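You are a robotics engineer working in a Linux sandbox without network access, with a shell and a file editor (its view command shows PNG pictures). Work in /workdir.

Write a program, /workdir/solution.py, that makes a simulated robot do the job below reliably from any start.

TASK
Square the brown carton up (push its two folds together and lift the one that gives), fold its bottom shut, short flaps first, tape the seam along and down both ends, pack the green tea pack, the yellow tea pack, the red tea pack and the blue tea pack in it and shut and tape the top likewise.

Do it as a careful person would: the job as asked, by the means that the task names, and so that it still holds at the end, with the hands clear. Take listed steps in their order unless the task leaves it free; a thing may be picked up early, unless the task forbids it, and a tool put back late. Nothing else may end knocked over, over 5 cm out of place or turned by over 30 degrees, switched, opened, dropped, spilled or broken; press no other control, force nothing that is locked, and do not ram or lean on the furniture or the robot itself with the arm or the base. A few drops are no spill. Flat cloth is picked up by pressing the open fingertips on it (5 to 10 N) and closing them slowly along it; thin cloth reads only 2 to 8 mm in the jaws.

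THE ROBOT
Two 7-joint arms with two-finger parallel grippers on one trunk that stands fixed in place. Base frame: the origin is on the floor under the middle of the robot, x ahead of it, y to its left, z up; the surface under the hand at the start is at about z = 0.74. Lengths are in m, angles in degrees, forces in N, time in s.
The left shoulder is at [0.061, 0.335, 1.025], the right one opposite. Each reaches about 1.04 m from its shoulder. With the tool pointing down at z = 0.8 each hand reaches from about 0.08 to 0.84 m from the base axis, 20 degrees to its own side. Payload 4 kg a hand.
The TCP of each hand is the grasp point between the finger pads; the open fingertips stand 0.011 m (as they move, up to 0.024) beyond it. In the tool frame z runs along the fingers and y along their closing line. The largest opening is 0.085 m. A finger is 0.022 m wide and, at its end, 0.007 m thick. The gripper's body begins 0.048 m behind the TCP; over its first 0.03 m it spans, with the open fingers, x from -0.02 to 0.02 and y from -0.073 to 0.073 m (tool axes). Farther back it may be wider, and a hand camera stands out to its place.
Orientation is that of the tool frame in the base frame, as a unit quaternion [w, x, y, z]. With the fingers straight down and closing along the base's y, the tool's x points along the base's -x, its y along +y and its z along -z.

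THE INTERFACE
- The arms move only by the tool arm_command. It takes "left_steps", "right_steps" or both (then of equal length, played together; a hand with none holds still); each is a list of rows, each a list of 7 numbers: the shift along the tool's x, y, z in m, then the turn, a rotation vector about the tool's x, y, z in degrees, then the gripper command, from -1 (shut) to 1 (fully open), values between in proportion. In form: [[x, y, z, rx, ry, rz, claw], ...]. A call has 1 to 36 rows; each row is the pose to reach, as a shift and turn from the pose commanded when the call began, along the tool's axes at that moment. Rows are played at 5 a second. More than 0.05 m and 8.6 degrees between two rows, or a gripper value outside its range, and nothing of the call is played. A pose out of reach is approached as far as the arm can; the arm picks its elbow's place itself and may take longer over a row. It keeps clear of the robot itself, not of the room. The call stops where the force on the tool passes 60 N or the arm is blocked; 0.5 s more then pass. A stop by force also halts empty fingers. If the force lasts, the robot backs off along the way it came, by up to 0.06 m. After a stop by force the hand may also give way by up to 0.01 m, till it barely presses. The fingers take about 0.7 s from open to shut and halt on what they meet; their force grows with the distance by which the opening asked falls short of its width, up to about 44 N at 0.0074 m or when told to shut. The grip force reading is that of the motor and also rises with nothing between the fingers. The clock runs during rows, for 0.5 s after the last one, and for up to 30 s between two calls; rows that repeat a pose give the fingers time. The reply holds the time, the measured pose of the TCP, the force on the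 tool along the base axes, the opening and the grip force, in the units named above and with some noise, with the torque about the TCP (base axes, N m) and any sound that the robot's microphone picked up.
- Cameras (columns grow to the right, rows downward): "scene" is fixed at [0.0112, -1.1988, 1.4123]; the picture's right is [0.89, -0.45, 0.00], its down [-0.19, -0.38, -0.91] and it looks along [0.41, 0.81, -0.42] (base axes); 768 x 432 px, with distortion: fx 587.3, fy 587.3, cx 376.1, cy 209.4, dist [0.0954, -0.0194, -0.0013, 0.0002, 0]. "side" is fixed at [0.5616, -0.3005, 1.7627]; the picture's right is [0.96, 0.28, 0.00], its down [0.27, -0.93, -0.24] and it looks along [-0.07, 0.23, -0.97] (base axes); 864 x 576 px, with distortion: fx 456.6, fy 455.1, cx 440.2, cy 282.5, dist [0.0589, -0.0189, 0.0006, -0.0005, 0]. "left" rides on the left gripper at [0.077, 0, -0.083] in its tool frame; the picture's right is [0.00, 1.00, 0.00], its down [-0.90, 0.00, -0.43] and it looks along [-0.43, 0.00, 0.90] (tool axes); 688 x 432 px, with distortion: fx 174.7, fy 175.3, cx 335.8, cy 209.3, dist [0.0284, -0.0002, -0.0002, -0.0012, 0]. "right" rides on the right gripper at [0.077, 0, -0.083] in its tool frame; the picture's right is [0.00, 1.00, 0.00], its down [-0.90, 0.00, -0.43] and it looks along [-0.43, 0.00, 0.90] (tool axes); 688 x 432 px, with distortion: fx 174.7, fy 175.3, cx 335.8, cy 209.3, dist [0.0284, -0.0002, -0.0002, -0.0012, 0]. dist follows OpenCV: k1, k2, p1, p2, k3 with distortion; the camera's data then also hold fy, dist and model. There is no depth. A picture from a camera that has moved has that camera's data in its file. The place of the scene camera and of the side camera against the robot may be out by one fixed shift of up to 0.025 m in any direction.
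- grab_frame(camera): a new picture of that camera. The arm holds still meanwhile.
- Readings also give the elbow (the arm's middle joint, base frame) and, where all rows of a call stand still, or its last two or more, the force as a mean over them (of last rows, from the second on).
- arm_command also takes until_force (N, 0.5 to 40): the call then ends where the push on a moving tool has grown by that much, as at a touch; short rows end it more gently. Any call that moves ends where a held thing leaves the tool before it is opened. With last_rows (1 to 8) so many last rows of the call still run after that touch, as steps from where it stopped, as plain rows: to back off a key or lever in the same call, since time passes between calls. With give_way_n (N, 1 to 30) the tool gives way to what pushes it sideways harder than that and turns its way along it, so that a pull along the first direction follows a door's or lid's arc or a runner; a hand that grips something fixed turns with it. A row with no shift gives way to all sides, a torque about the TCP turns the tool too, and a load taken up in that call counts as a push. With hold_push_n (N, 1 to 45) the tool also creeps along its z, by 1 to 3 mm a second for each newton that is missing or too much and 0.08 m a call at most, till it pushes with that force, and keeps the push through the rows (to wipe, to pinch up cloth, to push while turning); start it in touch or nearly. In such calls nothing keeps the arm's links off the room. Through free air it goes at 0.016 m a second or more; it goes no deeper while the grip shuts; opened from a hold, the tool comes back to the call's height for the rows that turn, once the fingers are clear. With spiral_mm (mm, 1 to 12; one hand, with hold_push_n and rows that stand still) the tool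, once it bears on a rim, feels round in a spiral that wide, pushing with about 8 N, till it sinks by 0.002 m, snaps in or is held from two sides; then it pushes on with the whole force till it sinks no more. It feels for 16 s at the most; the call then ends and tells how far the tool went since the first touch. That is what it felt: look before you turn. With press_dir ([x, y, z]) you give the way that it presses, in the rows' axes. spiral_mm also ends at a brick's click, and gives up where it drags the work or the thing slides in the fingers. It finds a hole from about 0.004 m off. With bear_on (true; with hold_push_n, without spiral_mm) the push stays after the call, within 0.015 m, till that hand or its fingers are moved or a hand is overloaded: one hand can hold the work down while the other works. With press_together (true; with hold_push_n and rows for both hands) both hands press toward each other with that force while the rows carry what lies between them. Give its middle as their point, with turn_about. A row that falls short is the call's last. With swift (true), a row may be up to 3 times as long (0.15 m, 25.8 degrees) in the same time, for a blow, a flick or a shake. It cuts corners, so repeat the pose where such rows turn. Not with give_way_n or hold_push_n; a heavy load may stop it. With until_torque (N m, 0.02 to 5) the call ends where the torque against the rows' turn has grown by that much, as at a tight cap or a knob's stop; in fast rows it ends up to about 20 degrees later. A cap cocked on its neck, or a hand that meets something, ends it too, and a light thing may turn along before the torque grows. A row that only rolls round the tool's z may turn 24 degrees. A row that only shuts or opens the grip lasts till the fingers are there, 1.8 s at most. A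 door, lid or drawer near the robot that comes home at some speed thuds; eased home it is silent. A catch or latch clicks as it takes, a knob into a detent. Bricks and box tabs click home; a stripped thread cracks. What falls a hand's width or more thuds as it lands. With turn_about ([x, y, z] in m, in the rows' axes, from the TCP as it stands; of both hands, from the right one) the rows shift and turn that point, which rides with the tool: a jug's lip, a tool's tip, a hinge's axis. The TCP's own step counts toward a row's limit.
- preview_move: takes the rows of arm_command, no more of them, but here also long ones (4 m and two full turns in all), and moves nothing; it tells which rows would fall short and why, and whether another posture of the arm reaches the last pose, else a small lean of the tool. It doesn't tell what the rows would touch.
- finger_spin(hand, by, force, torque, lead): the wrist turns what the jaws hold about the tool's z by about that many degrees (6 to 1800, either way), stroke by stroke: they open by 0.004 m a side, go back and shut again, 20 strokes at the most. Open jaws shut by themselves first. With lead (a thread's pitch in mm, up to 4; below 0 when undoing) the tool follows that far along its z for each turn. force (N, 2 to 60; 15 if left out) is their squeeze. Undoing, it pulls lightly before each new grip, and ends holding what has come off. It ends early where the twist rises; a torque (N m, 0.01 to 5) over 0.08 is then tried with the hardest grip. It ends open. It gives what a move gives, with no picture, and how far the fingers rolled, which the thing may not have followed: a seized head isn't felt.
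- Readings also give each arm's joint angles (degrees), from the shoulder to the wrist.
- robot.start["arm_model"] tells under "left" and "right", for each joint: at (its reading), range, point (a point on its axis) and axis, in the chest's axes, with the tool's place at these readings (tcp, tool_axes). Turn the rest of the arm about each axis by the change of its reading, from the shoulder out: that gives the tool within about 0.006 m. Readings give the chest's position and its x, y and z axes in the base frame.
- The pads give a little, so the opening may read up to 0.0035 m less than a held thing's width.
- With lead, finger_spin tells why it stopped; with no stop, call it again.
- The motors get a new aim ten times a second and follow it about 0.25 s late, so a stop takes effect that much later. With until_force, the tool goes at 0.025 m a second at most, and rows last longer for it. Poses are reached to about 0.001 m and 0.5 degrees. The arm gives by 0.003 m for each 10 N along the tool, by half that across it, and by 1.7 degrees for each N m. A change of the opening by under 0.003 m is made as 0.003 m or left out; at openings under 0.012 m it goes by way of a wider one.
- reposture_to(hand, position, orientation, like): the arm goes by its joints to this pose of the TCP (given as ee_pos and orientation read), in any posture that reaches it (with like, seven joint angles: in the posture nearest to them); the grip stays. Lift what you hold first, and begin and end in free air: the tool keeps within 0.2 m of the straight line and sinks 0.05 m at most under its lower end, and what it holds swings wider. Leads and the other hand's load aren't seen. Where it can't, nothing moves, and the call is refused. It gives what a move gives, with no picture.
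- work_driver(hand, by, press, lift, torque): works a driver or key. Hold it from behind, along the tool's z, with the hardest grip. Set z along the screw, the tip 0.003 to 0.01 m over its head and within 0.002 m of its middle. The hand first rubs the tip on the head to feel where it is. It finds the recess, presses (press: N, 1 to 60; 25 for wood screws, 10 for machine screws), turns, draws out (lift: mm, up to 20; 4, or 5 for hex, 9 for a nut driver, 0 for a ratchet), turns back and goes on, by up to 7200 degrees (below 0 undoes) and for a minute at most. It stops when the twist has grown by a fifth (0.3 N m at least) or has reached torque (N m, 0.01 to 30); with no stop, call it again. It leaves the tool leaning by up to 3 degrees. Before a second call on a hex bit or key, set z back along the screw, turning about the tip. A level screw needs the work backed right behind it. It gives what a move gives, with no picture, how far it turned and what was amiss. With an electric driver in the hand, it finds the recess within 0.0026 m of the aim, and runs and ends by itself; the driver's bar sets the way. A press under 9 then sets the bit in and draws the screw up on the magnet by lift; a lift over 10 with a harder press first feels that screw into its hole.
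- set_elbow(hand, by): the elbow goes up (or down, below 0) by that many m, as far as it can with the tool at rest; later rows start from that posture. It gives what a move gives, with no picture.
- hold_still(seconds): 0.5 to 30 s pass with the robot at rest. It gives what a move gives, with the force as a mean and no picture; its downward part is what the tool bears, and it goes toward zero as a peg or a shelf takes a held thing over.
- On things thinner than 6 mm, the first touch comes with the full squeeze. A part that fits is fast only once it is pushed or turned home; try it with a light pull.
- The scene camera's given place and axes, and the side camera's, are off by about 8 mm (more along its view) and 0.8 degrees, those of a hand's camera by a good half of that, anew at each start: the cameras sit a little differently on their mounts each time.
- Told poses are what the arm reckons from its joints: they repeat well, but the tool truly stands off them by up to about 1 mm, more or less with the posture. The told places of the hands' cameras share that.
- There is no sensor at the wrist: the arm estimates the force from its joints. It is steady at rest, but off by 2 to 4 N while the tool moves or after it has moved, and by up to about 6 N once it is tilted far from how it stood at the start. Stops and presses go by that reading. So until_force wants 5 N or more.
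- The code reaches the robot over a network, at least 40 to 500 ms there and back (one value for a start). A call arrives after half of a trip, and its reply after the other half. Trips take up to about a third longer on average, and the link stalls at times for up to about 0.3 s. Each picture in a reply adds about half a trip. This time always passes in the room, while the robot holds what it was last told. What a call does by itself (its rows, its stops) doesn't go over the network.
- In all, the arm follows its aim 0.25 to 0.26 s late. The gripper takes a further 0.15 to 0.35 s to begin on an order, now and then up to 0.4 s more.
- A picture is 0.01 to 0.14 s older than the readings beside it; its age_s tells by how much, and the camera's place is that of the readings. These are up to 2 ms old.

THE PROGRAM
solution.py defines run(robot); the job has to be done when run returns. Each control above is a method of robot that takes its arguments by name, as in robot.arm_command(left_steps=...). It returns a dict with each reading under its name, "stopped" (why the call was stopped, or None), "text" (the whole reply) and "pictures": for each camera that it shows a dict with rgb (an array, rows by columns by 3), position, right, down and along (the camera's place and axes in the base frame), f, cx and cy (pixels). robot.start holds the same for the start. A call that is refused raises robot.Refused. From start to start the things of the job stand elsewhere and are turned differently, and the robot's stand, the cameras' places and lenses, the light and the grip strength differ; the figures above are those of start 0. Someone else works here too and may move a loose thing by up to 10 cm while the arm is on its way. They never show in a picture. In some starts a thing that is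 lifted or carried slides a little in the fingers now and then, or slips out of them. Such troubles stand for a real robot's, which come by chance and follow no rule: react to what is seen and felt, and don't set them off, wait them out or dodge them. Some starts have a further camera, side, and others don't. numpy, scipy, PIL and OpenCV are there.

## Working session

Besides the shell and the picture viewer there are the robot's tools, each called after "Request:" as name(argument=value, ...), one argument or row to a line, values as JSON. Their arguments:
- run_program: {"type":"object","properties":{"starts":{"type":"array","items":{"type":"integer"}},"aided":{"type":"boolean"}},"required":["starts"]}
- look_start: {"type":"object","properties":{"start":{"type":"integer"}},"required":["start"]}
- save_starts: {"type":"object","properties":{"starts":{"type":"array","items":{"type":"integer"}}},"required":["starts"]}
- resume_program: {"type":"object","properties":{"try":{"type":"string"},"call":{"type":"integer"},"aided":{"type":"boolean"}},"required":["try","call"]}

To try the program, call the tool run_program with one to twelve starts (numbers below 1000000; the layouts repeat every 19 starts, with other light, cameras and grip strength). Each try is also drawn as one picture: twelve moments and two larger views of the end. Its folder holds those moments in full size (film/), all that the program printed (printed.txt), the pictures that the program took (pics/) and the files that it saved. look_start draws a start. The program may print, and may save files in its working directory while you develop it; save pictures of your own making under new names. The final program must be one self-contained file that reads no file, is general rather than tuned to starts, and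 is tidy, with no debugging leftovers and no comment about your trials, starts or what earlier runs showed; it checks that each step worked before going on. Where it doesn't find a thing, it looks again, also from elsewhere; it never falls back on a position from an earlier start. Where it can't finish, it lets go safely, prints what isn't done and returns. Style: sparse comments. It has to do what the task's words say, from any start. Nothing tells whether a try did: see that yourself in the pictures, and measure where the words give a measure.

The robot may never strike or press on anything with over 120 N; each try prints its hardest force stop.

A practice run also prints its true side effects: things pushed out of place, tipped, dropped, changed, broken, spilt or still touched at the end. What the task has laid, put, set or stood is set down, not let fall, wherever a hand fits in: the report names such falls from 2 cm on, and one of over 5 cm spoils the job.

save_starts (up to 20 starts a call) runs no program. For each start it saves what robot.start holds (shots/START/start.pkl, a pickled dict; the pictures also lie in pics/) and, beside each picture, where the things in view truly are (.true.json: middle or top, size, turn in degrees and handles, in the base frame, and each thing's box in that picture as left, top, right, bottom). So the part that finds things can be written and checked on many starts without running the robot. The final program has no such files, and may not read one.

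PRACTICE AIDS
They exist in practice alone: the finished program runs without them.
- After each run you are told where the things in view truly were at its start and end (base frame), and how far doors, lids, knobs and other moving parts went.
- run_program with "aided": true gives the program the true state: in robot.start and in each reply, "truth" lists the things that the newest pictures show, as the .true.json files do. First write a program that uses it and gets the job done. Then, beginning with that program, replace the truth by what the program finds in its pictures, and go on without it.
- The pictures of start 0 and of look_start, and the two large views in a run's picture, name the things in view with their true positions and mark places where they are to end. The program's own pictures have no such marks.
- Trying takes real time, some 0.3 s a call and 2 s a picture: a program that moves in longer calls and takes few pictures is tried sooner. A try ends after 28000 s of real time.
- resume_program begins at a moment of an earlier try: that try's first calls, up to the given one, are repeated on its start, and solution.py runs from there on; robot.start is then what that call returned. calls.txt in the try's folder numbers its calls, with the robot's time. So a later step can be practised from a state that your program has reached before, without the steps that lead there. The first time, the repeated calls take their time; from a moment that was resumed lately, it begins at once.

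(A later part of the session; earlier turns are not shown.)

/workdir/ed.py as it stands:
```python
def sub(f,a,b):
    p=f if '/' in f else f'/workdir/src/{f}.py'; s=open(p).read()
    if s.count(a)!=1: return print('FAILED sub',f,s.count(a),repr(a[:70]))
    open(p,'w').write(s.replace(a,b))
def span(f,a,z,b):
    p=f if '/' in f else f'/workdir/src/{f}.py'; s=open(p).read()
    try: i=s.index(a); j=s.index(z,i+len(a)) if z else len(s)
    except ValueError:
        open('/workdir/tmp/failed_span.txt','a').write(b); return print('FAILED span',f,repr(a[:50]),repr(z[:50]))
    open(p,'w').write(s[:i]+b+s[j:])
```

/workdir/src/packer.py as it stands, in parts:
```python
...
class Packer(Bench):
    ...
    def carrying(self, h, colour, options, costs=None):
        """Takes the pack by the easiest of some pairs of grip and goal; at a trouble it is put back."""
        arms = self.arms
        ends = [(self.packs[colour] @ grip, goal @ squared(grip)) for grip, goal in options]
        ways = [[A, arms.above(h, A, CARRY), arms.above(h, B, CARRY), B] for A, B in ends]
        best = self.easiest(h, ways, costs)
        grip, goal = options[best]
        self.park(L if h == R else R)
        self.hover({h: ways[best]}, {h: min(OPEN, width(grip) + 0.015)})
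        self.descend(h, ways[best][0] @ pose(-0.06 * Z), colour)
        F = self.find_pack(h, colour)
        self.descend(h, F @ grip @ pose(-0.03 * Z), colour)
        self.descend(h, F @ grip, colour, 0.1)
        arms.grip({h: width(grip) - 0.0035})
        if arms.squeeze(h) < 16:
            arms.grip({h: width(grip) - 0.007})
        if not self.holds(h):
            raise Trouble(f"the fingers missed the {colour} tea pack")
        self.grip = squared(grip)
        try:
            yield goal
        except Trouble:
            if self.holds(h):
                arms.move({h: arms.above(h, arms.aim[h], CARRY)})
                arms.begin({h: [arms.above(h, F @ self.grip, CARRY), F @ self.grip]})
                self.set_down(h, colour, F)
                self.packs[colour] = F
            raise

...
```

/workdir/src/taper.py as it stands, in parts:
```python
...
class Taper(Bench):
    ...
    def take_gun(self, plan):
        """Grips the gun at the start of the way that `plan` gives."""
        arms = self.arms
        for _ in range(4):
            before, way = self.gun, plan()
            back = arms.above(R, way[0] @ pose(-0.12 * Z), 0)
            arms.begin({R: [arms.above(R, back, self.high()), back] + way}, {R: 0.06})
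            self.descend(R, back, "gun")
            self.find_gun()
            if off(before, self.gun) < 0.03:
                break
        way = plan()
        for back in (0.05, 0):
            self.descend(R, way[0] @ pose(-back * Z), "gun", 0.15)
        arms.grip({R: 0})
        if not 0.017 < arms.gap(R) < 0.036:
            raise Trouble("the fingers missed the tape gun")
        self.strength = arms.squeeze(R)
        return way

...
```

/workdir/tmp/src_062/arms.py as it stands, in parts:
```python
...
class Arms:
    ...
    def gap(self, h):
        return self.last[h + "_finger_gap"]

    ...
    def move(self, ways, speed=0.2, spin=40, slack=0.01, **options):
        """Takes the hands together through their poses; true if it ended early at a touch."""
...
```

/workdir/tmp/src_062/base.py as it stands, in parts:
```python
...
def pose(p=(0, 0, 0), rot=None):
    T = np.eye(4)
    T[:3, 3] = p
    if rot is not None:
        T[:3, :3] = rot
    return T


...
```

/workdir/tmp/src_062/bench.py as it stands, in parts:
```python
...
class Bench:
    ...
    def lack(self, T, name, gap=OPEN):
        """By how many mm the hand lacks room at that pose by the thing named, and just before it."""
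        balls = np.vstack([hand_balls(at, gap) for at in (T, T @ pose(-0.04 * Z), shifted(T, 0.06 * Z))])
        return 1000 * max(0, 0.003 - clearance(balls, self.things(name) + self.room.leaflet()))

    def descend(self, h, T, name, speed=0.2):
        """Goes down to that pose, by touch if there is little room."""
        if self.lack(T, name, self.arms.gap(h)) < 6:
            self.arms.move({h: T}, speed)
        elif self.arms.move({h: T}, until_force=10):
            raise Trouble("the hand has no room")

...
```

```bash
cd /workdir && ./lg 65_start102 164 200 170; cat src/folder.py; sed -n '/^class Room/,$p' src/room.py
```

```text
164 inspect:5 L:F0,0,0 g84.8 R:F1,0,1 g85.1
~ box 0.36 0.418 -0.199 y-151.4  
~ tape ################
== 8 turn_crosswise call 164 cpu 46
165 approach:5 L:F2,-1,-1 g60.0 R:F-1,-1,0 g60.5
~ box 0.36 0.417 -0.200 y-151.2  
169 handle:2 L:F-1,0,-2 g60.0 R:F1,-1,1 g60.5
170 handle:3 L:e-3,5,0 F-6,11,2 g60.5 R:e3,-7,0 F7,-14,1 g60.5
171 handle:5 L:e-8,0,1 F-10,4,4 g60.5 R:e5,-1,1 F11,-3,3 g60.8
172 handle:6 L:F3,-1,-2 g60.0 R:F-1,-2,1 g60.5
173 handle:7 L:F1,0,-1 g60.0 R:F1,0,0 g60.5
== 9 roll call 173 cpu 48
174 approach:5 L:F0,0,0 g60.0 R:F2,0,1 g60.5
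175 approach:5 reposture_to L:F1,-2,-2 g60.0 [  10   17  -73  101   48   52 -100]->[-52  42 -87 127  98 -12   9]
176 approach:5 reposture_to R:F1,-1,0 g60.5 [-31  44 -69  55  32 107 -29]->[-109   71  -99  101    5   65  128]
177 approach:5 L:F2,-2,-1 g60.0 R:F0,-2,0 g60.5
~ box 0.35 0.431 -0.226 y-98.2  
181 handle:2 L:F0,-1,-2 g60.0 R:F1,-1,0 g60.5
182 handle:3 L:e3,7,-1 F0,12,0 g60.8 R:e1,-8,0 F-3,-13,2 g61.1
183 handle:5 L:e3,6,0 F0,11,-3 g60.8 R:e0,-8,-1 F-1,-15,-1 g61.1
184 handle:6 L:e-1,-7,0 F-4,-5,0 g60.0 R:e1,8,0 F2,0,0 g60.5 >stop4r left-tool
185 handle:6 L:F-3,-3,-1 g60.0 R:F2,-1,-1 g60.5
186 handle:7 L:F1,-1,-4 g60.0 R:F2,-1,-1 g60.5
== 10 roll call 186 cpu 51
~ easiest right 0 of 7 cost 9.0 least 1.2
187 approach:5 L:F-2,-3,0 g60.0 R:F1,0,-1 g60.5
~ box 0.46 0.432 -0.229 y-97.7 w90.0 f[0 0 0 0] S 
~ easiest right 0 of 7 cost 9.0 least 1.2
191 handle:2 L:F1,0,-1 g60.0 R:F0,-1,-1 g60.5
192 handle:3 L:e3,7,0 F3,10,1 g60.5 R:e1,-7,0 F-1,-13,0 g61.1
193 handle:5 L:e3,7,0 F-2,14,2 g60.5 R:e1,-7,1 F-1,-14,6 g61.1
194 handle:6 L:e-1,-9,1 F0,0,-2 g60.0 R:e1,8,1 F0,0,0 g60.5 >stop4r left-tool
195 handle:6 L:F-2,-2,-2 g60.0 R:e0,0,2 F1,3,2 g60.5
196 handle:7 L:F-2,-3,-4 g60.0 R:F0,0,0 g60.5
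== 11 stow call 196 cpu 57
197 park:2 L:F1,-1,0 g60.0
198 carrying:9 R:e1,-2,1 F-2,0,1 g85.1
~ MOVED aim right 2.9mm 0.2 then 3.1mm 0.4
200 descend:3 R:F1,-2,1 g85.1
~ pack green 0.42 


def leaning(to, deg, camera=1):
    """Fingers down, the hand leaning toward `to`, with its camera on the upper side (1) or under (-1)."""
    return turn(np.cross(Z, to), deg) @ aim(-Z, -camera * unit(to))


def pushing(i, angle, height, rot, finger, half, along=0.0):
    """The tool pose whose fingertip, of half sizes `half`, holds flap i at that angle."""
    F = flap_frame(i, angle)
    out = CARD / 2 + np.abs(F[:3, 0] @ rot[:, :2]) @ half
    return tool_at(carry(F, (out, along, height)), rot, finger)


def front_wall(box):
    """The middle of the wall on which the carton lies, on the table."""
    return level(box.x, box.y, TABLE, box.yaw) @ pose((-WIDE / 2 * cosd(box.wall), 0, 0))


def opening(box):
    """Both hands' ways that push the folds together, lift the right one and let go."""
    C, ways = front_wall(box), {L: [], R: []}
    for a, over in ((2, -0.014), (2, 0.02), (5, 0.022), (8, 0.022), (12, 0.018), (18, 0.01), (30, 0.005), (40, 0.004)):
        slide, bulge = 0.13 * (1 - cosd(a)), CARD * sind(a)
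        spots = {L: (slide - LONG / 2 - bulge + over, 0, 0.0015),
                 R: (slide + LONG / 2 + WIDE * cosd(a) + 0.002 - over, 0, 0.002 + WIDE * (sind(a) - sind(2)))}
        for (h, s), lean in zip(SIDES, (7, -16)):
            ways[h].append(C @ tool_at(spots[h], leaning(s * X, lean), (0.011, 0, tip(0.075))))
    for h, away in ((L, (-0.012, 0, 0)), (R, (0.045, 0, -0.028))):
        ways[h].append(shifted(ways[h][-1], C[:3, :3] @ away))
    return ways


@functools.cache
def opening_balls():
    """The room that the carton and the hands take meanwhile."""
    card = itertools.product(np.linspace(-0.165, 0.195, 16), np.linspace(-0.118, 0.118, 11), [TABLE + 0.005], [0.005])
    return np.vstack([*card, *(hand_balls(way[i], 0.075) for way in opening(Box(0, 0, 0)).values() for i in (0, -1))])


class Folder(Bench):
    """The steps that shape the carton and move it."""

    def room_to_open(self, x, y, yaw):
        """How far each thing stays clear while the carton is opened at that place."""
        named = self.named("carton") | {"leaflet": self.room.leaflet()}
        back = inv(level(x, y, 0, yaw))
        return {name: clearance(opening_balls(), moved(back, solids)) for name, solids in named.items()}

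    def flat_place(self):
        """Where to open the carton. A pack counts for less than other things, since it can be set aside."""
        def cost(step):
            lacks = {name: max(0, 0.01 - room) for name, room in self.room_to_open(*usual + step).items()}
            return np.abs(step) @ (0.05, 0.05, 0.0002) + sum(min(lack, 0.01) if name in COLOURS else 3 * lack
                                                             for name, lack in lacks.items())
        y = self.room.packs - 0.225
        usual = vec(max(0.42, self.room.edge(y) + 0.135), y, -95)
        return dict(zip(("x", "y", "yaw"), usual + min(lattice((0.03, 0.06, 10), (0.015, 0.01, 5)), key=cost)))

    def laid_out(self):
        box, place = self.box, self.flat_place()
        if box.wall >= 6:
            return box.near(place, 0.08, 20)
        roomy = min(self.room_to_open(box.x, box.y, box.yaw).values()) > 0.002
        return box.near(place, 0.03, 10) if roomy else box.near(place, 0.01, 3)

    def lay_out(self):
        """Slides the flat carton to where both hands have room at its folds."""
        def plan():
            A, B = (self.box.but(wall=2, **changes).middle() for changes in ({}, place))
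            return {h: [blend(A, B, t) @ tool_at((0.12 * s, 0, 0.004), leaning(s * X, 15), (0, 0, 0.016))
                        for t in np.linspace(0, 1, 6)] for h, s in SIDES}
        place = self.flat_place()
        ways = self.approach(plan, {L: 0.075, R: 0.075})
        self.arms.move({h: shifted(w[0], 0.015 * Z) for h, w in ways.items()})
        self.arms.move({h: [shifted(T, -0.006 * Z) for T in w] for h, w in ways.items()}, 0.05, 20)
        self.expect(**place)
        self.rise()

    def open_up(self):
        """Pushes the folds together and lifts the right one, which gives."""
        ways = self.approach(lambda: opening(self.box), {L: 0.075, R: 0.075})
        self.arms.move({h: w[0] for h, w in ways.items()})
        self.arms.move({h: w[1:-1] for h, w in ways.items()}, 0.05)
        for h in (R, L):
            self.arms.move({h: ways[h][-1]}, 0.05)
        x, y, _ = carry(self.box.middle(), 0.03 * X)
        self.expect(x=x, y=y, wall=12)
        self.rise()

    def square_up(self):
        """Pushes the raised fold on past the square, since the card springs back."""
        def plan():
            C, first = front_wall(self.box), self.box.wall
            ways = {L: [], R: []}
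            for a, off in [(first - 2, 0.016)] + [(a, 0) for a in np.linspace(first, 97, 18)]:
                slide = travel() * np.interp(a, (max(first, 25), max(first + 1, 85)), (0, 1))
                x = slide - LONG / 2 - CARD * sind(a) + np.interp(a, (15, 50), (0.008, 0.004)) * (not off) - off
                lean = np.interp(a, (30, 90), (0, 50))
                x += min(0.022 * sind(lean) * cosd(a) / sind(a), 0.012)
                ways[L].append(C @ tool_at((x, 0, 0.003 + 0.022 * sind(lean)), leaning(-X, lean), (0.011, 0, tip(0.075))))
                ways[R].append(C @ on_top(slide + off, a, 0.002))
            return ways

        def travel():
            goal = self.box.but(**self.room.work_place()).middle()
            return np.clip((inv(front_wall(self.box)) @ goal)[0, 3] + 0.04, 0, 0.16)

        def on_top(slide, a, above):
            rot = turn(Y, np.interp(a, (95, 125), (20, -3))) @ aim(-Z, Y)
            spot = slide + LONG / 2 + WIDE * cosd(a) - 0.051, 0, 2 * CARD + WIDE * sind(a) + above
            return tool_at(spot, rot, (0, -0.025, tip(0.05)))
        ways = self.approach(plan, {L: 0.075, R: 0.05})
        C = front_wall(self.box)
        self.arms.move({h: w[0] for h, w in ways.items()})
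        self.arms.move({h: w[1:] for h, w in ways.items()}, 0.06)
        self.arms.move({R: C @ on_top(travel(), 97, -0.004)}, 0.05)
        self.arms.move({L: [shifted(ways[L][-1], C[:3, :3] @ d) for d in (vec(-0.02, 0, 0.02), vec(-0.09, 0, 0.2))]})
        self.arms.move({R: [C @ on_top(travel(), a, -0.004) for a in np.arange(100, 138, 2.5)]}, 0.05)
        self.arms.wait(8)
        self.arms.move({R: [C @ on_top(travel(), a, 0) for a in range(130, 84, -5)]}, 0.06)
        x, y, _ = carry(C, (travel(), 0, 0))
        self.expect(x=x, y=y, wall=90)
        self.rise()

    def squeeze(self, frames, half, holds):
        """Both hands' ways that press the walls at +-half along x and follow the frames."""
        ways = {}
        for h, s in SIDES:
            options = []
            for spot, tilt, lean, camera in holds[h]:
                rot = turn(X, lean) @ leaning(s * X, tilt, camera)
                steps = [(frames[0], 0.035), (frames[0], 0.012)] + [(F, -0.007) for F in frames] + [(frames[-1], 0.025)]
                options.append([F @ tool_at(spot + s * (half + CARD / 2 + out) * X, rot, (0.011 * camera, 0, tip(0.06)))
                                for F, out in steps])
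            rooms = [clearance(np.vstack([hand_balls(T, 0.06) for T in way]), self.things("carton")) for way in options]
            ways[h] = options[self.easiest(h, options, [1000 * max(0, 0.004 - room) for room in rooms])]
        return ways

    def handle(self, plan, changes):
        ways = self.approach(plan, {L: 0.06, R: 0.06})
        self.arms.move({h: w[:2] for h, w in ways.items()})
        self.arms.move({h: w[2] for h, w in ways.items()}, 0.03)
        self.expect(**changes)
        self.arms.move({h: w[3:-1] for h, w in ways.items()}, 0.08, 30)
        self.arms.move({h: w[-1] for h, w in ways.items()}, 0.04)
        self.rise()

    def roll(self):
        """Rolls the carton a quarter turn away from the robot."""
        changes = dict(self.room.work_place(), lying=not self.box.lying)
        if self.box.taped:
            changes.update(sealed=True, taped=False, flaps=UNFOLDED)

        def plan():
            A, B = self.box.middle(), self.box.but(**changes).middle()
            out, under = B[2, 3] - TABLE, A[2, 3] - TABLE
            frames = [A]
            for a in range(0, 91, 6):
                F = blend(A, B, a / 90) @ pose(rot=turn(X, -a))
                F[2, 3] = TABLE + under * cosd(a) + out * sind(a) + 0.01
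                frames.append(F)
            frames.append(shifted(frames[-1], -0.009 * Z))
            spot = vec(0, -0.016, 0.022) if self.box.lying else vec(0, -0.02, 0.01)
            holds = [(spot, tilt, lean, 1) for tilt, lean in ((58, 50), (66, 50), (58, 35), (53, 58), (48, 50), (48, 58), (40, 52))]
            return self.squeeze(frames, HALF[0], {L: holds, R: holds})
        self.handle(plan, changes)

    def swivel(self, place):
        """Turns the carton on the table by its long walls."""
        def plan():
            A, B = (b.middle() @ level(0, 0, 0, 90) for b in (self.box, self.box.but(**place)))
            lift = 0.005 * (not self.box.sealed) * Z
            frames = [A] + [shifted(blend(A, B, t), lift) for t in np.linspace(0, 1, 12)] + [B]
            return self.squeeze(frames, HALF[1], {L: [(0.015 * Z, 28, -22, 1)], R: [(0.015 * Z, 15, 5, -1)]})
        self.handle(plan, place)

    def turn_lengthwise(self):
        self.swivel(self.room.tape_place())

    def turn_crosswise(self):
        self.swivel(self.room.work_place())

    def fold(self):
        """Folds the short flaps, then the long ones over them."""
        arms = self.arms
        low, upright = leaning(-X, 65), aim(-Z, Y)

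        def left(a):
            height = 0.036 / sind(max(a, 43))
            return self.box.middle() @ pushing(0, a, height, low, (0, 0, tip(0)), (0.011, 0.007), -0.02)

        def right(a):
            return self.box.middle() @ pushing(1, a, 0.056, upright, (0, 0.046, tip(OPEN)), (0.011, 0.0035), 0.02)

        def pinch(a, back=0.0):
            turned = flap_frame(2, a) @ inv(flap_frame(2, 0))
            return self.box.middle() @ turned @ tool_at((-0.083, -HALF[1], HINGE[1] + 0.052), low, (0, 0, back))

        def far(a):
            height = np.interp(a, (20, 90), (0.056, 0.036))
            return self.box.middle() @ pushing(3, a, height, upright, (0, 0, tip(OPEN)), (0.011, 0))

        self.approach(lambda: {L: [left(-25), left(90), pinch(0, 0.06), pinch(0), pinch(66)],
                               R: [right(-25), right(90), far(-20), far(88)]}, {L: 0, R: OPEN})
        begun = self.box.flaps[2] * (self.box.flaps[2] > 6)
        if max(self.box.flaps[2:]) < 20:
            arms.move({L: left(-25), R: right(-25)})
            angles = [(a, min(a, 45)) for a in range(-15, 86, 10)] + [(90, a) for a in range(52, 93, 10)]
            arms.move({L: [left(a) for a, _ in angles], R: [right(a) for _, a in angles]}, 0.05)
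            arms.move({L: left(90) @ pose((0.005, 0, -0.06))})
        arms.opening[L] = 0.035
        arms.move({L: [pinch(begun, 0.065), pinch(begun)]}, 0.1)
        arms.grip({L: 0})
        if not 0.0015 < arms.gap(L) < 0.006:
            raise Trouble("the fingers missed the long flap")
        arms.move({L: [pinch(a) for a in (3, 6, 9, 12, *range(18, 67, 6)) if a > min(begun, 60)]})
        over = self.box.middle()[2, 3] + HINGE[1] + FLAP + 0.025
        arms.move({R: [raised(right(90), over), raised(far(-20), over), far(-20)]})
        arms.move({R: [far(a) for a in range(-12, 89, 10)]}, 0.05)
        arms.move({L: [pinch(a) for a in (59, 52, 45, 38)]})
        arms.grip({L: 0.028})
        arms.move({L: pinch(38, 0.06)}, 0.08)
        arms.move({R: [far(a) for a in (70, 55, 40, 25)]}, 0.08)
        self.expect(flaps=FOLDED)
        self.rise()
class Room:
    """Where there is room to work: on the table, before the leaflet, between the packs and the gun."""

    def __init__(self, views, packs, gun, shoulder):
        def wood(pts):
            return pick(share, *((pts[:, k] - grid[0, 0, k]) / 0.005 for k in (1, 0)))

        grid = table_grid(0.005)
        share = votes(views, "brown", grid).astype(np.float32)
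        self.front = border(wood, level(0.3, -0.3, TABLE, 0), (0.23, 0, 22), 0.4)
        self.end = border(wood, self.front @ level(0.3, 0.55, 0, -90), (0.3, 0, 0), 0.28)
        self.foot = border(wood, self.front @ level(0.4, 0.15, 0, 180), (0.16, 0.27, 26), 0.21)
        self.packs = max(-0.075, min(T[1, 3] for T in packs) - 0.04)
        self.gun, self.shoulder = gun, shoulder

    def edge(self, y):
        return self.front[0, 3] + (y - self.front[1, 3]) * self.front[0, 1] / self.front[1, 1]

    def inland(self, x, y):
        """How far a place lies from the table's edges."""
        return min(carry(inv(F), (x, y, TABLE))[0] for F in (self.front, self.end))

    def leaflet(self):
        return [(block(0.1, 0.5, 0.3), self.foot @ pose(rot=turn(Y, -26)) @ pose((-0.05, 0, 0.15)))]

    def work_place(self):
        y = np.clip(corners(gun_solids(self.gun))[:, 1].max() + 0.215, self.packs - 0.27, self.packs - 0.215)
        return dict(x=max(0.43, self.edge(y) + 0.12), y=y, yaw=-98)

    def tape_place(self):
        """Here the seam points at the right shoulder, so that one pull lays the whole strip."""
        y = min(self.packs - 0.15, -0.2)
        x = max(0.415, self.edge(y) + 0.13)
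        out = vec(x, y) - self.shoulder[:2]
        return dict(x=x, y=y, yaw=bearing(out) + np.interp(np.linalg.norm(out), (0.33, 0.52), (14, -6)) - 180)
```

```bash
cd /workdir && cat > /tmp/e.py <<'E'
from ed import *
sub('bench','''    def descend(self, h, T, name, speed=0.2):
        """Goes down to that pose, by touch if there is little room."""
        if self.lack(T, name, self.arms.gap(h)) < 6:
            self.arms.move({h: T}, speed)
''','''    def descend(self, h, T, name, gently=False):
        """Goes down to that pose, by touch if there is little room."""
        if not gently and self.lack(T, name, self.arms.gap(h)) < 6:
            self.arms.move({h: T})
''')
sub('packer','self.descend(h, F @ grip, colour, 0.1)','self.descend(h, F @ grip, colour, gently=True)')
sub('taper','''        for back in (0.05, 0):
            self.descend(R, way[0] @ pose(-back * Z), "gun", 0.15)
''','''        self.descend(R, way[0] @ pose(-0.05 * Z), "gun")
        self.descend(R, way[0], "gun", gently=True)
''')
E
PYTHONPATH=. python3 /tmp/e.py; cat src/base.py src/kin.py src/cam.py src/fit.py
```

```text
import collections
import contextlib
import dataclasses
import functools
import itertools
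import math
import re

import cv2
import numpy as np
from scipy import ndimage, optimize
from scipy.spatial.transform import Rotation as Rot

L, R = "left", "right"
X, Y, Z = np.eye(3)
SIDES = ((L, -1), (R, 1))
TABLE, OPEN = 0.74, 0.085


class Trouble(Exception):
    """A step did not go as planned."""


def vec(*a):
    return np.array(a, float)


def sind(deg):
    return math.sin(math.radians(deg))


def cosd(deg):
    return math.cos(math.radians(deg))


def wrap(deg, period=360):
    return (deg + period / 2) % period - period / 2


def bearing(v):
    return math.degrees(math.atan2(v[1], v[0]))


def unit(v):
    return np.asarray(v, float) / np.linalg.norm(v)


def turn(axis, deg):
    return Rot.from_rotvec(unit(axis) * math.radians(deg)).as_matrix()


def pose(p=(0, 0, 0), rot=None):
    T = np.eye(4)
    T[:3, 3] = p
    if rot is not None:
        T[:3, :3] = rot
    return T


def level(x, y, z, yaw):
    return pose((x, y, z), turn(Z, yaw))


def inv(T):
    return pose(-T[:3, :3].T @ T[:3, 3], T[:3, :3].T)


def carry(T, pts):
    return np.asarray(pts, float) @ T[:3, :3].T + T[:3, 3]


def shifted(T, d):
    return pose(T[:3, 3] + d, T[:3, :3])


def about(point, axis, deg):
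    rot = turn(axis, deg)
    return pose(np.asarray(point, float) - rot @ np.asarray(point, float), rot)


def aim(z, x):
    """Tool axes with the fingers along z and the camera on the side of x."""
    z = unit(z)
    x = unit(np.asarray(x, float) - z * np.dot(x, z))
    return np.column_stack([x, np.cross(z, x), z])


def tool_at(point, rot, local):
    """The pose with these axes that puts its own point `local` on `point`."""
    return pose(np.asarray(point, float) - rot @ np.asarray(local, float), rot)


def rotvec(rot):
    return Rot.from_matrix(rot).as_rotvec()


def apart(A, B):
    return (np.linalg.norm(A[:3, 3] - B[:3, 3]),
            math.degrees(np.linalg.norm(rotvec(A[:3, :3].T @ B[:3, :3]))))


def off(A, B):
    """How far two poses lie apart, with a degree counted as 2 mm."""
    return np.dot(apart(A, B), (1, 0.002))


def blend(A, B, t):
    rot = A[:3, :3] @ Rot.from_rotvec(t * rotvec(A[:3, :3].T @ B[:3, :3])).as_matrix()
    return pose(A[:3, 3] * (1 - t) + B[:3, 3] * t, rot)


def tip(gap):
    """How far the fingertips stand beyond the TCP."""
    return float(np.interp(gap, (0, 0.02, 0.05, 0.075, OPEN), (0.024, 0.0238, 0.0205, 0.0144, 0.011)))


def hand_balls(T, gap):
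    """The hand as balls, its camera first: rows of x, y, z and radius."""
    fingers = [(0, s * y, z, r) for s in (1, -1) for y, z, r in (
        (gap / 2 + 0.003, tip(gap) - 0.008, 0.014), (gap / 2 + 0.008, tip(gap) - 0.03, 0.018),
        (gap / 4 + 0.031, -0.042, 0.023), (0.03, -0.062, 0.025))]
    body = [(0, 0, -0.08, 0.035)] + [(0, 0, z, 0.045) for z in np.arange(-0.12, -0.32, -0.045)]
    balls = np.array([(0.083, 0, -0.095, 0.022)] + fingers + body)
    return np.column_stack([carry(T, balls[:, :3]), balls[:, 3]])


def skew(a):
    return np.array([[0, -a[2], a[1]], [a[2], 0, -a[0]], [-a[1], a[0], 0]])


class Chain:
    """Kinematics of one arm, from the model that the robot gives."""

    def __init__(self, model, chest):
        self.zero = np.radians(model["at"])
        self.low, self.high = np.radians(np.array(model["range"])).T
        self.points = carry(chest, model["point"])
        self.axes = np.array([unit(chest[:3, :3] @ a) for a in model["axis"]])
        self.k = np.array([skew(a) for a in self.axes])
        self.kk = self.k @ self.k
        axes = Rot.from_matrix(np.array(model["tool_axes"]).T).as_matrix()
        self.tool = chest @ pose(model["tcp"], axes)

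    def forward(self, q):
        d = q - self.zero
        steps = np.eye(3) + np.sin(d)[:, None, None] * self.k + (1 - np.cos(d))[:, None, None] * self.kk
        rot, off = np.eye(3), np.zeros(3)
        points, axes = np.empty((7, 3)), np.empty((7, 3))
        for i in range(7):
            points[i], axes[i] = rot @ self.points[i] + off, rot @ self.axes[i]
            rot = rot @ steps[i]
            off = points[i] - rot @ self.points[i]
        return pose(off, rot) @ self.tool, points, axes

    def balls(self, q, gap=OPEN, tool=None):
        T, points, _ = self.forward(q)
        links = np.vstack([np.linspace(points[i], points[i + 2], 7) for i in (1, 3)])
        return np.vstack([hand_balls(T if tool is None else tool, gap)[1:], np.column_stack([links, [0.055] * 14])])

    def solve(self, T, q, rounds=30, free=False):
        """Joints near q that reach T, and how far they miss it."""
        q = np.array(q, float)
        for _ in range(rounds):
            at, points, axes = self.forward(q)
            err = np.r_[T[:3, 3] - at[:3, 3], 0.3 * rotvec(T[:3, :3] @ at[:3, :3].T)]
            miss = np.linalg.norm(err)
            if miss < 2e-4:
                break
            J = np.vstack([np.cross(axes, at[:3, 3] - points).T, 0.3 * axes.T])
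            dq = J.T @ np.linalg.solve(J @ J.T + 4e-4 * np.eye(6), err)
            q = q + dq * min(1, 0.4 / (np.abs(dq).max() + 1e-9))
            if not free:
                q = np.clip(q, self.low, self.high)
        return q, miss

    def margin(self, q):
        """Degrees left to the nearest joint stop; an elbow that is low, near the trunk or swung inward counts alike."""
        _, shoulder, _, elbow, _, wrist, _ = self.forward(q)[1]
        a, b = elbow - shoulder, wrist - shoulder
        inward = (a[0] * b[1] - a[1] * b[0]) / math.hypot(*b[:2]) * np.sign(shoulder[1])
        return min(math.degrees(min((q - self.low).min(), (self.high - q).min())), 100 * (0.22 - inward),
                   200 * (np.linalg.norm(elbow[:2]) - 0.13), 200 * (elbow[2] - TABLE - 0.2))

    def follow(self, path, q):
        """The joints at the end of a path and the least margin on it, below zero if it falls short."""
        least = 180.0
        for T in path:
            q, miss = self.solve(T, q, 8)
            least = min(least, self.margin(q) if miss < 1e-3 else -1000 * miss)
        return q, least

    def eased(self, T):
        """T with the hand leant toward the shoulder as far as an easy reach needs."""
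        shoulder = self.points[1]
        upper, fore = (np.linalg.norm(self.points[i + 2] - self.points[i]) for i in (1, 3))
        for _ in range(10):
            out = T[:3, 3] - 0.31 * T[:3, 2] - shoulder
            far = np.linalg.norm(out)
            bend = math.degrees(math.acos(np.clip((far ** 2 + fore ** 2 - upper ** 2) / (2 * far * fore), -1, 1)))
            if far < 0.7 and unit(turn(np.cross(Z, out), bend) @ out) @ T[:3, 2] > cosd(103):
                break
            T = pose(T[:3, 3], turn(np.cross(T[:3, 2], T[:3, 3] - shoulder), 5) @ T[:3, :3])
        return T

    def postures(self, T, q):
        """Joint sets that reach T, with the elbow swung round and the wrist both ways."""
        found = []
        out = math.atan2(*(T[:3, 3] - 0.31 * T[:3, 2] - self.points[1])[1::-1]) * self.axes[0][2]
        for seed in (q, [out, 0.6, 0, 1.5, 0, 1, 0], [out, 0.6, 0, 1.5, 1.5, 1, 1.5], [out, 0.6, 0, 1.5, -1.5, 1, -1.5]):
            first, miss = self.solve(T, seed, 40, free=True)
            if miss < 1e-3 and first[3] > 0:
                break
        else:
            return []
        for sense in (1, -1):
            now, way = first, None
            for _ in range(14):
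                now, miss = self.solve(T, now, 4, free=True)
                at, points, axes = self.forward(now)
                if way is not None or sense > 0:
                    upright = now if now[1] > 0 else now * (1, -1, 1, 1, 1, 1, 1) + vec(1, 0, 1, 0, 0, 0, 0) * math.pi
                    for c in (upright, upright * (1, 1, 1, 1, 1, -1, 1) + vec(0, 0, 0, 0, 1, 0, 1) * math.pi):
                        c = (c + math.pi) % (2 * math.pi) - math.pi
                        if miss < 1e-3 and self.margin(c) > 0:
                            found.append(c)
                null = np.linalg.svd(np.vstack([np.cross(axes, at[:3, 3] - points).T, axes.T]))[2][-1]
                way = null * (sense if way is None else np.sign(null @ way))
                now = now + 0.35 * way
        return found


def swing(A, B, extra=0):
    """Poses from A to B; the roll about the fingers takes that many more full turns."""
    tip = np.cross(A[:3, 2], B[:3, 2])
    lean = math.atan2(np.linalg.norm(tip), A[:3, 2] @ B[:3, 2])
    tip = tip / (np.linalg.norm(tip) + 1e-12) * lean
    rest = (Rot.from_rotvec(tip).as_matrix() @ A[:3, :3]).T @ B[:3, :3]
    roll = math.degrees(math.atan2(rest[1, 0], rest[0, 0])) + 360 * extra
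    n = max(1, math.ceil(math.hypot(roll, math.degrees(lean)) / 8.4), math.ceil(apart(A, B)[0] / 0.048))
    return [pose(A[:3, 3] * (1 - t) + B[:3, 3] * t,
                 Rot.from_rotvec(tip * t).as_matrix() @ A[:3, :3] @ turn(Z, roll * t))
            for t in np.arange(1, n + 1) / n]


class View:
    """One picture, freed of its distortion, with its camera."""

    BINS = 12

    def __init__(self, pic, hand, arms=np.zeros((0, 4))):
        self.K = np.array([[pic["f"], 0, pic["cx"]], [0, pic.get("fy", pic["f"]), pic["cy"]], [0, 0, 1]])
        rgb = np.asarray(pic["rgb"], np.uint8)
        self.size = np.array(rgb.shape[1::-1])
        maps = cv2.initUndistortRectifyMap(self.K, vec(*pic.get("dist", [0] * 5)), None, self.K, self.size, cv2.CV_32F)
        self.rgb = cv2.remap(rgb, *maps, cv2.INTER_CUBIC, borderMode=cv2.BORDER_REPLICATE)
        self.valid = cv2.remap(np.ones(rgb.shape[:2], np.float32), *maps, cv2.INTER_LINEAR)
        axes = np.column_stack([pic["right"], pic["down"], pic["along"]])
        self.T = pose(pic["position"], Rot.from_matrix(axes).as_matrix())
        self.hand, self.arms, self.maps = hand, arms, {}

    def matrix(self):
        return self.K @ inv(self.T)[:3]

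    def pixels(self, pts):
        q = carry(self.matrix(), pts)
        return np.where(q[..., 2:] > 0.01, q[..., :2] / np.maximum(q[..., 2:], 0.01), -99)

    def sample(self, pts, image=None):
        return pick(self.rgb if image is None else image, *np.moveaxis(self.pixels(pts), -1, 0))

    def shows(self, pts):
        """Which points are in the picture and not behind an arm."""
        rays, balls = pts - self.T[:3, 3], self.arms[:, :3] - self.T[:3, 3]
        far = np.linalg.norm(rays, axis=-1, keepdims=True)
        along = (rays / far) @ balls.T
        hidden = (along > 0) & (along < far) & ((balls ** 2).sum(1) - along ** 2 < self.arms[:, 3] ** 2)
        return (self.sample(pts, self.valid) > 0.99) & ~hidden.any(-1)

    def edges(self, slack):
        """How much each pixel looks like an edge, for each direction, stacked into one tall picture."""
        if slack not in self.maps:
            if slack:
                self.maps[slack] = cv2.dilate(self.edges(0), cv2.getStructuringElement(cv2.MORPH_ELLIPSE, (2 * slack + 1,) * 2))
                return self.maps[slack]
            light = np.log(cv2.GaussianBlur(self.rgb.astype(np.float32), (0, 0), 0.6) + 14)
            tint = cv2.GaussianBlur(light - light.mean(2, keepdims=True), (0, 0), 0.7)
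            layers = np.dstack([light.mean(2), 1.5 * tint])
            gx, gy = (cv2.Scharr(layers, -1, i, 1 - i) / 32 for i in (1, 0))
            xx, xy, yy = (gx * gx).sum(2), (gx * gy).sum(2), (gy * gy).sum(2)
            power = xx + yy + 1e-9
            peak = np.sqrt(power / (0.5 * power + 0.5 * cv2.dilate(power, np.ones((5, 5))) + 0.02 ** 2)) ** 3
            planes = []
            for a in np.arange(self.BINS) * 180 / self.BINS:
                share = (xx * sind(a) ** 2 - xy * sind(2 * a) + yy * cosd(a) ** 2) / power
                planes.append(np.uint8(255 * peak * np.clip(4 * share - 3, 0, 1) + 0.5))
            self.maps[0] = np.vstack(planes)
        return self.maps[slack]

    def hue(self, name):
        """How well each pixel has that colour."""
        if name not in self.maps:
            h, s, v = cv2.split(cv2.cvtColor(cv2.GaussianBlur(self.rgb.astype(np.float32), (0, 0), 0.8) + 2, cv2.COLOR_RGB2HSV))
            middle, spread, pale = HUES[name]
            self.maps[name] = (np.clip(3 - 2 * np.abs(wrap(h - middle)) / spread, 0, 1)
                               * np.clip((s - pale) / 0.1, 0, 1) * np.clip((v - 10) / 10, 0, 1))
        return self.maps[name]


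def pick(image, u, v):
    u2, v2 = (np.atleast_2d(np.asarray(a, np.float32)) for a in (u, v))
    if not u2.size:
        return np.zeros(np.shape(u) + image.shape[2:])
    return cv2.remap(image, u2, v2, cv2.INTER_LINEAR).reshape(np.shape(u) + image.shape[2:])


class Match:
    """What some views show of a set of solids, ready to score many moves of it at once."""

    def __init__(self, views, solids, others=(), most=4000):
        pts = np.vstack([carry(T, shape.points) for shape, T in solids])
        pts = np.column_stack([pts, np.ones(len(pts))]).astype(np.float32)
        ways = np.vstack([shape.ways @ T[:3, :3].T for shape, T in solids]).astype(np.float32)
        hues = np.concatenate([np.where(shape.ways.any(1), "", shape.hue or "") for shape, _ in solids])
        shown = np.array([seen(view, solids, others) for view in views])
        self.count = int((shown & (hues == "")).sum())
        shown &= np.random.default_rng(0).random(shown.shape) * shown.sum() < most
        self.lines = [(view, pts[k].T, ways[k].T) for view, k in zip(views, shown & (hues == "")) if k.any()]
        self.faces = [(view, pts[k].T, hue) for hue in set(hues) - {""}
                      for view, k in zip(views, shown & (hues == hue)) if k.any()]

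    def edges(self, moves, slack):
        found = [np.zeros((len(moves), 5), np.uint8)]
        for view, pts, ways in self.lines:
            M = (view.matrix() @ moves).astype(np.float32)
            q, d = M @ pts, M[:, :, :3] @ ways
            u, v = q[:, 0] / q[:, 2], q[:, 1] / q[:, 2]
            slope = np.arctan2(d[:, 1] - v * d[:, 2], d[:, 0] - u * d[:, 2])
            plane = np.rint(slope * (View.BINS / math.pi)).astype(np.int32) % View.BINS
            found.append(pick(view.edges(slack), u, v + plane * view.size[1]) * (v > 0) * (v < view.size[1] - 1))
        return np.hstack(found).mean(1) / 255

    def colour(self, moves):
        found = [np.zeros((len(moves), 1))]
        for view, pts, hue in self.faces:
            q = (view.matrix() @ moves).astype(np.float32) @ pts
            found.append(pick(view.hue(hue), q[:, 0] / q[:, 2], q[:, 1] / q[:, 2]))
        return np.hstack(found).mean(1)

    def score(self, moves=np.eye(4)[None], slack=0):
        parts = np.array_split(moves, len(moves) // 500 + 1)
        return np.concatenate([self.edges(m, slack) * (0.3 + 0.7 * self.colour(m)) for m in parts])


def moves_about(F, steps):
    """Moves in the base frame, from rows of shifts and rotation vectors in the frame F."""
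    moves = np.tile(np.eye(4), (len(steps), 1, 1))
    moves[:, :3, :3], moves[:, :3, 3] = Rot.from_rotvec(steps[:, 3:], degrees=True).as_matrix(), steps[:, :3]
    return F @ moves @ inv(F)


def lattice(reach, step):
    counts = np.ceil(np.asarray(reach) / step - 1e-6)
    axes = [np.arange(-n, n + 1) * s for n, s in zip(counts, step)]
    return np.stack(np.meshgrid(*axes, indexing="ij"), -1).reshape(-1, len(axes))


def moved(M, solids):
    return [(shape, M @ T) for shape, T in solids]


def search(views, solids, F, reach, others=(), tries=4):
    """The move, within `reach` along and about the axes of F, that fits the solids best, and its score."""
    radius = np.linalg.norm(corners(solids) - F[:3, 3], axis=1).max()
    size = np.clip(0.022 * min(math.dist(v.T[:3, 3], F[:3, 3]) for v in views), 0.003, 0.008)
    step = np.repeat((size, math.degrees(size / (0.8 * radius))), 3)
    grid, around = lattice(reach, step), lattice(step * (vec(*reach) > 0), step)

    def climb(match, at, stages):
        for slack, scale in stages:
            near = at + scale * around
            scores = match.score(moves_about(F, near), slack)
            at = near[scores.argmax()]
        return scores.max(), at

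    scores = Match(views, solids, others, 300).score(moves_about(F, grid), 3)
    match, peaks = Match(views, solids, others, 900), []
    for _ in range(tries):
        at = grid[scores.argmax()]
        scores[(np.abs(grid - at) < 1.5 * step).all(1)] = 0
        peaks.append(climb(match, at, ((2, 0.6), (1, 0.4), (1, 0.3), (0, 0.2), (0, 0.2))))
    first = moves_about(F, max(peaks, key=lambda p: p[0])[1][None])[0]
    F = first @ F
    score, at = climb(Match(views, moved(first, solids), others), np.zeros(6), [(0, s) for s in (0.2, 0.1, 0.1, 0.05, 0.03)])
    return moves_about(F, at[None])[0] @ first, score
```

```bash
cd /workdir && cat src/eyes.py; sed -n '1,/^class Room/p' src/room.py; cat src/see.py
```

```text
def table_grid(step, height=0.0):
    xs, ys = np.meshgrid(np.arange(0.05, 1.0, step), np.arange(-1.0, 0.5, step), indexing="ij")
    return np.dstack([xs, ys, np.full(xs.shape, TABLE + height)])


def features(view, step=0.0015):
    """Rays, in the camera's frame, to marks that are found in the view as seen from straight above."""
    grid = table_grid(step)
    grey = np.uint8(255 * (cv2.cvtColor(view.sample(grid), cv2.COLOR_RGB2GRAY) / 255) ** 0.7)
    usable = (view.sample(grid, view.valid) > 0.99) & (np.linalg.norm(grid - view.T[:3, 3], axis=2) < 0.9)
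    mask = cv2.erode(np.uint8(usable), np.ones((15, 15), np.uint8))
    marks, codes = cv2.SIFT_create(2500, contrastThreshold=0.008).detectAndCompute(grey, mask)
    return [unit(carry(inv(view.T), grid[0, 0] + step * vec(m.pt[1] - 0.25, m.pt[0] - 0.25, 0))) for m in marks], codes


class Eyes:
    """The two hand cameras."""

    def __init__(self, robot, arms):
        self.robot, self.arms = robot, arms
        self.mount = {L: np.eye(4), R: np.eye(4)}

    def look(self, *hands):
        self.arms.wait(0.5)
        arms = np.vstack([self.arms.balls(h) for h in (L, R)])
        views = [View(self.robot.grab_frame(camera=h)["pictures"][h], h, arms) for h in hands or (L, R)]
        for view in views:
            view.T = view.T @ self.mount[view.hand]
        return views

    def calibrate(self, views):
        """Finds how the cameras sit on their mounts, by making the rays to like marks meet."""
        found = [(i, *features(view)) for i, view in enumerate(views)]
        pairs = [(i, j, a[m.queryIdx], b[m.trainIdx])
                 for (i, a, p), (j, b, q) in itertools.combinations([f for f in found if len(f[1]) > 2], 2)
                 for m, second in cv2.BFMatcher().knnMatch(p, q, k=2) if m.distance < 0.75 * second.distance]
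        if len(pairs) < 100:
            return
        first, second, rays_a, rays_b = map(np.array, zip(*pairs))

        def mounts(p):
            return dict(zip((L, R), moves_about(np.eye(4), p.reshape(2, 6) * np.repeat((0.004, 0.4), 3))))

        def misses(p):
            mount = mounts(p)
            T = np.array([view.T @ mount[view.hand] for view in views])
            a, b = (np.einsum("nij,nj->ni", T[k, :3, :3], rays) for k, rays in ((first, rays_a), (second, rays_b)))
            base, n = T[second, :3, 3] - T[first, :3, 3], np.cross(a, b)
            sine = np.linalg.norm(n, axis=1) + 1e-9
            s, t = ((np.cross(base, ray) * n).sum(1) / sine ** 2 for ray in (b, a))
            return views[0].K[0, 0] * (base * n).sum(1) / sine / np.hypot(s, t), (np.minimum(s, t) > 0.15) & (sine > 0.1)

        p = np.zeros(12)
        for limit in (6, 1.5, 0.7):
            miss, sound = misses(p)
            keep = sound & (np.abs(miss) < limit)
            p = optimize.least_squares(lambda x, k: np.r_[misses(x)[0][k], 0.2 * x], p, args=(keep,),
                                       loss="cauchy", f_scale=limit / 4).x
        change = mounts(p)
        self.mount = {h: self.mount[h] @ change[h] for h in change}
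        for view in views:
            view.T = view.T @ change[view.hand]


def votes(views, hue, grid):
    """For each point, the share of the views showing it in which it has that colour."""
    shown = np.array([view.shows(grid) for view in views])
    return (shown * [view.sample(grid, view.hue(hue)) for view in views]).sum(0) / (shown.sum(0) + 0.5)


def spots(views, hue, height, count):
    """The likeliest places on the table for a thing whose top has that colour and height."""
    grid = table_grid(0.008)
    share = ndimage.gaussian_filter(votes(views, hue, grid + height * Z) ** 2, 2)
    share -= ndimage.gaussian_filter(share, 6)
    peaks = (share == ndimage.maximum_filter(share, 11)) & (share > 0.01)
    return grid[peaks][np.argsort(-share[peaks])[:count]]


def border(wood, F, reach, half):
    """The frame near F that has bare wood on its +x side and none on the other, all along its y."""
    line = np.array([[(x, y, 0, 1) for y in np.linspace(-half, half, 50)] for x in (0.007, -0.007)])
    for span, step in ((reach, (0.008, 0.03, 2)), ((0.008, 0.03 * bool(reach[1]), 2), (0.002, 0.01, 0.4))):
        frames = np.array([F @ level(x, y, 0, yaw) for x, y, yaw in lattice(span, step)])
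        inner, outer = (wood(frames @ pts.T) for pts in line)
        F = frames[(inner - outer).mean(1).argmax()]
    return F


class Room:


GUN_MIDDLE = pose((-0.165, 0.04, 0))
GUN_RESTS = [turn(Y, pitch) @ turn(X, roll) for roll, pitch in ((0, 0), (177, -3), (90, -7), (-90, -22), (-90, -33))]


def best_of(found):
    return max(found, key=lambda f: f[1], default=(None, 0))


def placed(box, M):
    x, y, _ = carry(M, (box.x, box.y, 0))
    return box.but(x=x, y=y, yaw=box.yaw + bearing(M[:, 0]))


def fit_box(views, box, reach=0.025, spin=10, others=()):
    M, score = search(views, box_solids(box), box.middle(), (reach, reach, 0, 0, 0, spin), others)
    return placed(box, M), score


def sweep_box(views, box, reach, spin, others=()):
    """Looks for the carton within that distance. A fit counts for more the more of it is in sight."""
    def evidence(found):
        near = found[0].near(vars(box), reach, 180)
        return near * found[1] * math.sqrt(Match(views, box_solids(found[0]), others).count)

    tiles = [tile for tile in lattice((reach, reach), (0.1, 0.1)) if np.linalg.norm(tile) < reach + 0.03]
    return max((fit_box(views, box.but(x=box.x + x, y=box.y + y), 0.05, spin, others) for x, y in tiles), key=evidence)


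def fit_flap(views, box, i, others):
    def evidence(variant):
        solids = box_solids(variant)
        match = Match(views, [solids.pop(3 * i + 1)], [*solids, *others])
        return (match.score()[0] - 0.15) * math.sqrt(match.count) - 0.01 * abs(variant.flaps[i] - box.flaps[i])
    return max((box.but(flaps=(*box.flaps[:i], a, *box.flaps[i + 1:])) for a in range(-12, 91, 3)), key=evidence)


def fit_shape(views, box, others=()):
    """Refines the angles of the walls and of the flaps that are free."""
    if not box.sealed and not box.taped:
        for step in (3, 1):
            box = max((box.sheared(max(2, box.wall + step * k)) for k in range(-2, 3)),
                      key=lambda b: Match(views, box_solids(b), others).score(slack=step // 3)[0])
    if not box.lying and box.flaps != SHUT:
        for i in (2, 3, 0, 1):
            if i > 1 or max(box.flaps[2:]) < 20:
                box = fit_flap(views, box, i, others)
    return fit_box(views, box, 0.005, 2, others)


def tape_shown(views, box):
    """Whether the seam's middle is more orange than the card beside it, all along and down both ends."""
    F, solids, end = box.frame(), box_solids(box), HALF[0] + CARD / 2 + 0.001

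    def warmth(view, x, z, ys):
        pts = carry(F, [(x, s * y, z) for y in ys for s in (1, -1)])
        shown = view.shows(pts)
        for shape, T in solids:
            shown &= ~shape.hides(carry(inv(T), view.T[:3, 3]), carry(inv(T), pts))
        if shown.mean() < 0.5:
            return math.nan
        red, _, blue = np.median(view.sample(pts[shown]), 0) + 3.0
        return math.log(red / blue)

    track = [(x, LID + 0.001) for x in np.linspace(-0.092, 0.092, 10)]
    track += [(s * end, z) for s in (1, -1) for z in (0.008, 0.024, 0.04)]
    return [any(warmth(view, x, z, np.linspace(0.002, 0.014, 4)) - warmth(view, x, z, np.linspace(0.036, 0.058, 6)) > 0.18
                for view in views) for x, z in track]


def fit_pack(views, colour, T, reach=0.02, spin=45, others=()):
    M, score = search(views, pack_solids(colour, T), pose(T[:3, 3]), (reach, reach, 0, 0, 0, spin), others)
    return M @ T, score


def sweep_pack(views, colour, rests, others=()):
    return best_of(fit_pack(views, colour, resting(x, y, yaw, rest), 0.03, others=others)
                   for rest in rests for x, y, _ in spots(views, colour, 2 * extent(rest)[2], 5) for yaw in (0, 90))


def sweep_inside(views, colour, box, others):
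    """Looks for a pack on the carton's floor and on top of the packs in it."""
    return best_of(fit_pack(views, colour, resting(x, y, yaw, rest, TABLE + 2 * CARD + under), 0.045, others=others)
                   for x, y, _ in carry(box.middle(), (-0.035 * X, 0.035 * X))
                   for rest in RESTS for yaw in (0, 90) for under in (0, PACK[2]))


def or_tilted(views, colour, found, others):
    """What was found, or a pack that leans on something there if that fits clearly better."""
    T, score = found
    tilted, _ = best_of(fit_pack(views, colour, resting(*T[:2, 3], yaw, rest, TABLE + CARD), 0.025, others=others)
                        for rest in TILTS for yaw in (0, 90, 180, 270))
    choices = [(T, 1.25 * score)]
    for start in (T, tilted):
        M, score = search(views, pack_solids(colour, start), pose(start[:3, 3]), (0.004, 0.004, 0.015, 10, 10, 5), others)
        choices.append((M @ start, score))
    T, score = best_of(choices)
    return T, score / 1.25


def track_pack(colour, first, F, view, T, tool):
    """Follows the print and outline of a pack from F in the first view to near T, where the tool holds it."""
    def detail(shot, P):
        layers = np.dstack([8 * np.log(shot.rgb.mean(2, dtype=np.float32) + 14), 6 * shot.hue(colour)])
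        blur = 0.0009 * shot.K[0, 0] / math.dist(shot.T[:3, 3], P[:3, 3])
        wide = cv2.GaussianBlur(layers, (0, 0), 2.5 * blur)
        return np.tanh(cv2.GaussianBlur(layers, (0, 0), blur) - wide)

    def marks(shot, image, poses):
        values = np.array([shot.sample(carry(P, pts), image)[used] for P in poses])
        return values / (np.linalg.norm(values, axis=1, keepdims=True) + 1e-9)

    def ranked(start, reach, size):
        poses = moves_about(tool, lattice(reach, np.repeat((size, 1500 * size), 3))) @ start
        likeness = marks(view, now, poses) @ known
        return [(poses[k], likeness[k]) for k in np.argsort(-likeness)[:30]]

    def refined(found):
        for size in (0.0012, 0.0012, 0.0006, 0.0003):
            found = ranked(found[0], size * vec(1, 1, 1, 0, 1500, 0), size)[0]
        return found

    rays = np.random.default_rng(0).uniform(-1, 1, (3000, 3))
    rays /= np.abs(rays).max(1, keepdims=True)
    normals = np.trunc(rays)
    pts = np.where(normals, normals, 1.12 * rays) * PACK / 2
    pts = pts[np.all([shot.shows(carry(P, pts)) & (((carry(inv(P), shot.T[:3, 3]) - pts) * normals).sum(1) > 0.015)
                      for shot, P in ((first, F), (view, T))], 0)]
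    used = np.column_stack([np.median(np.abs(pts) / PACK, 1) < 0.46, np.full(len(pts), True)])
    known, now = marks(first, detail(first, F), [F])[0], detail(view, T)
    found = map(refined, [(T, 0)] + ranked(T, (0.02, 0, 0.024, 0, 36, 0), 0.002))
    return best_of([(T, 0.25)] + [(P, likeness - 2.5 * off(P, T)) for P, likeness in found])


def fit_gun(views, T, reach=0.02, spin=10, others=()):
    M, score = search(views, gun_solids(T), pose((T @ GUN_MIDDLE)[:3, 3]), (reach, reach, 0, 0, 0, spin), others)
    return M @ T, score


def fit_held_gun(views, gun, tool):
    """The gun near that pose, or farther off if it has slid and turned between the pads."""
    def fitted(T, reach=(0.01, 0.001, 0.005, 0, 4, 1)):
        M, score = search(views, gun_solids(T), pads, reach)
        return M @ T, score

    pads = pose(tool[:3, 3], aim(np.cross(gun[:3, 0], tool[:3, 1]), gun[:3, 0]))
    found = [fitted(gun)]
    if found[0][1] < 0.4:
        slides = lattice((0.06, 0, 0.03, 0, 40, 0), np.repeat((0.03, 20), 3))
        slides[:, 0] += (inv(gun) @ tool)[0, 3] - HANDLE[0]
        starts = moves_about(pads, slides) @ gun
        found += [fitted(fitted(T, (0.015, 0, 0.015, 0, 10, 0))[0]) for T in starts]
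    return best_of(found)


def gun_lying(x, y, yaw, rest):
    """The gun on the table, with its middle over that place."""
    T = level(x, y, 0, yaw) @ pose(rot=rest) @ inv(GUN_MIDDLE)
    return shifted(T, (TABLE - corners(gun_solids(T))[:, 2].min()) * Z)


def sweep_gun(views, rests, others=()):
    T, score = best_of(fit_gun(views, gun_lying(x, y, yaw, rest), 0.08, 45, others)
                       for x, y, _ in spots(views, "red", 0.04, 5) for yaw in (0, 90, 180, 270) for rest in rests)
    if score and len(rests) > 1:
        M, better = search(views, gun_solids(T), T @ GUN_MIDDLE, (0.004, 0.008, 0.008, 8, 5, 5), others)
        return (M @ T, better) if better > 1.15 * score else (T, score)
    return T, score
```

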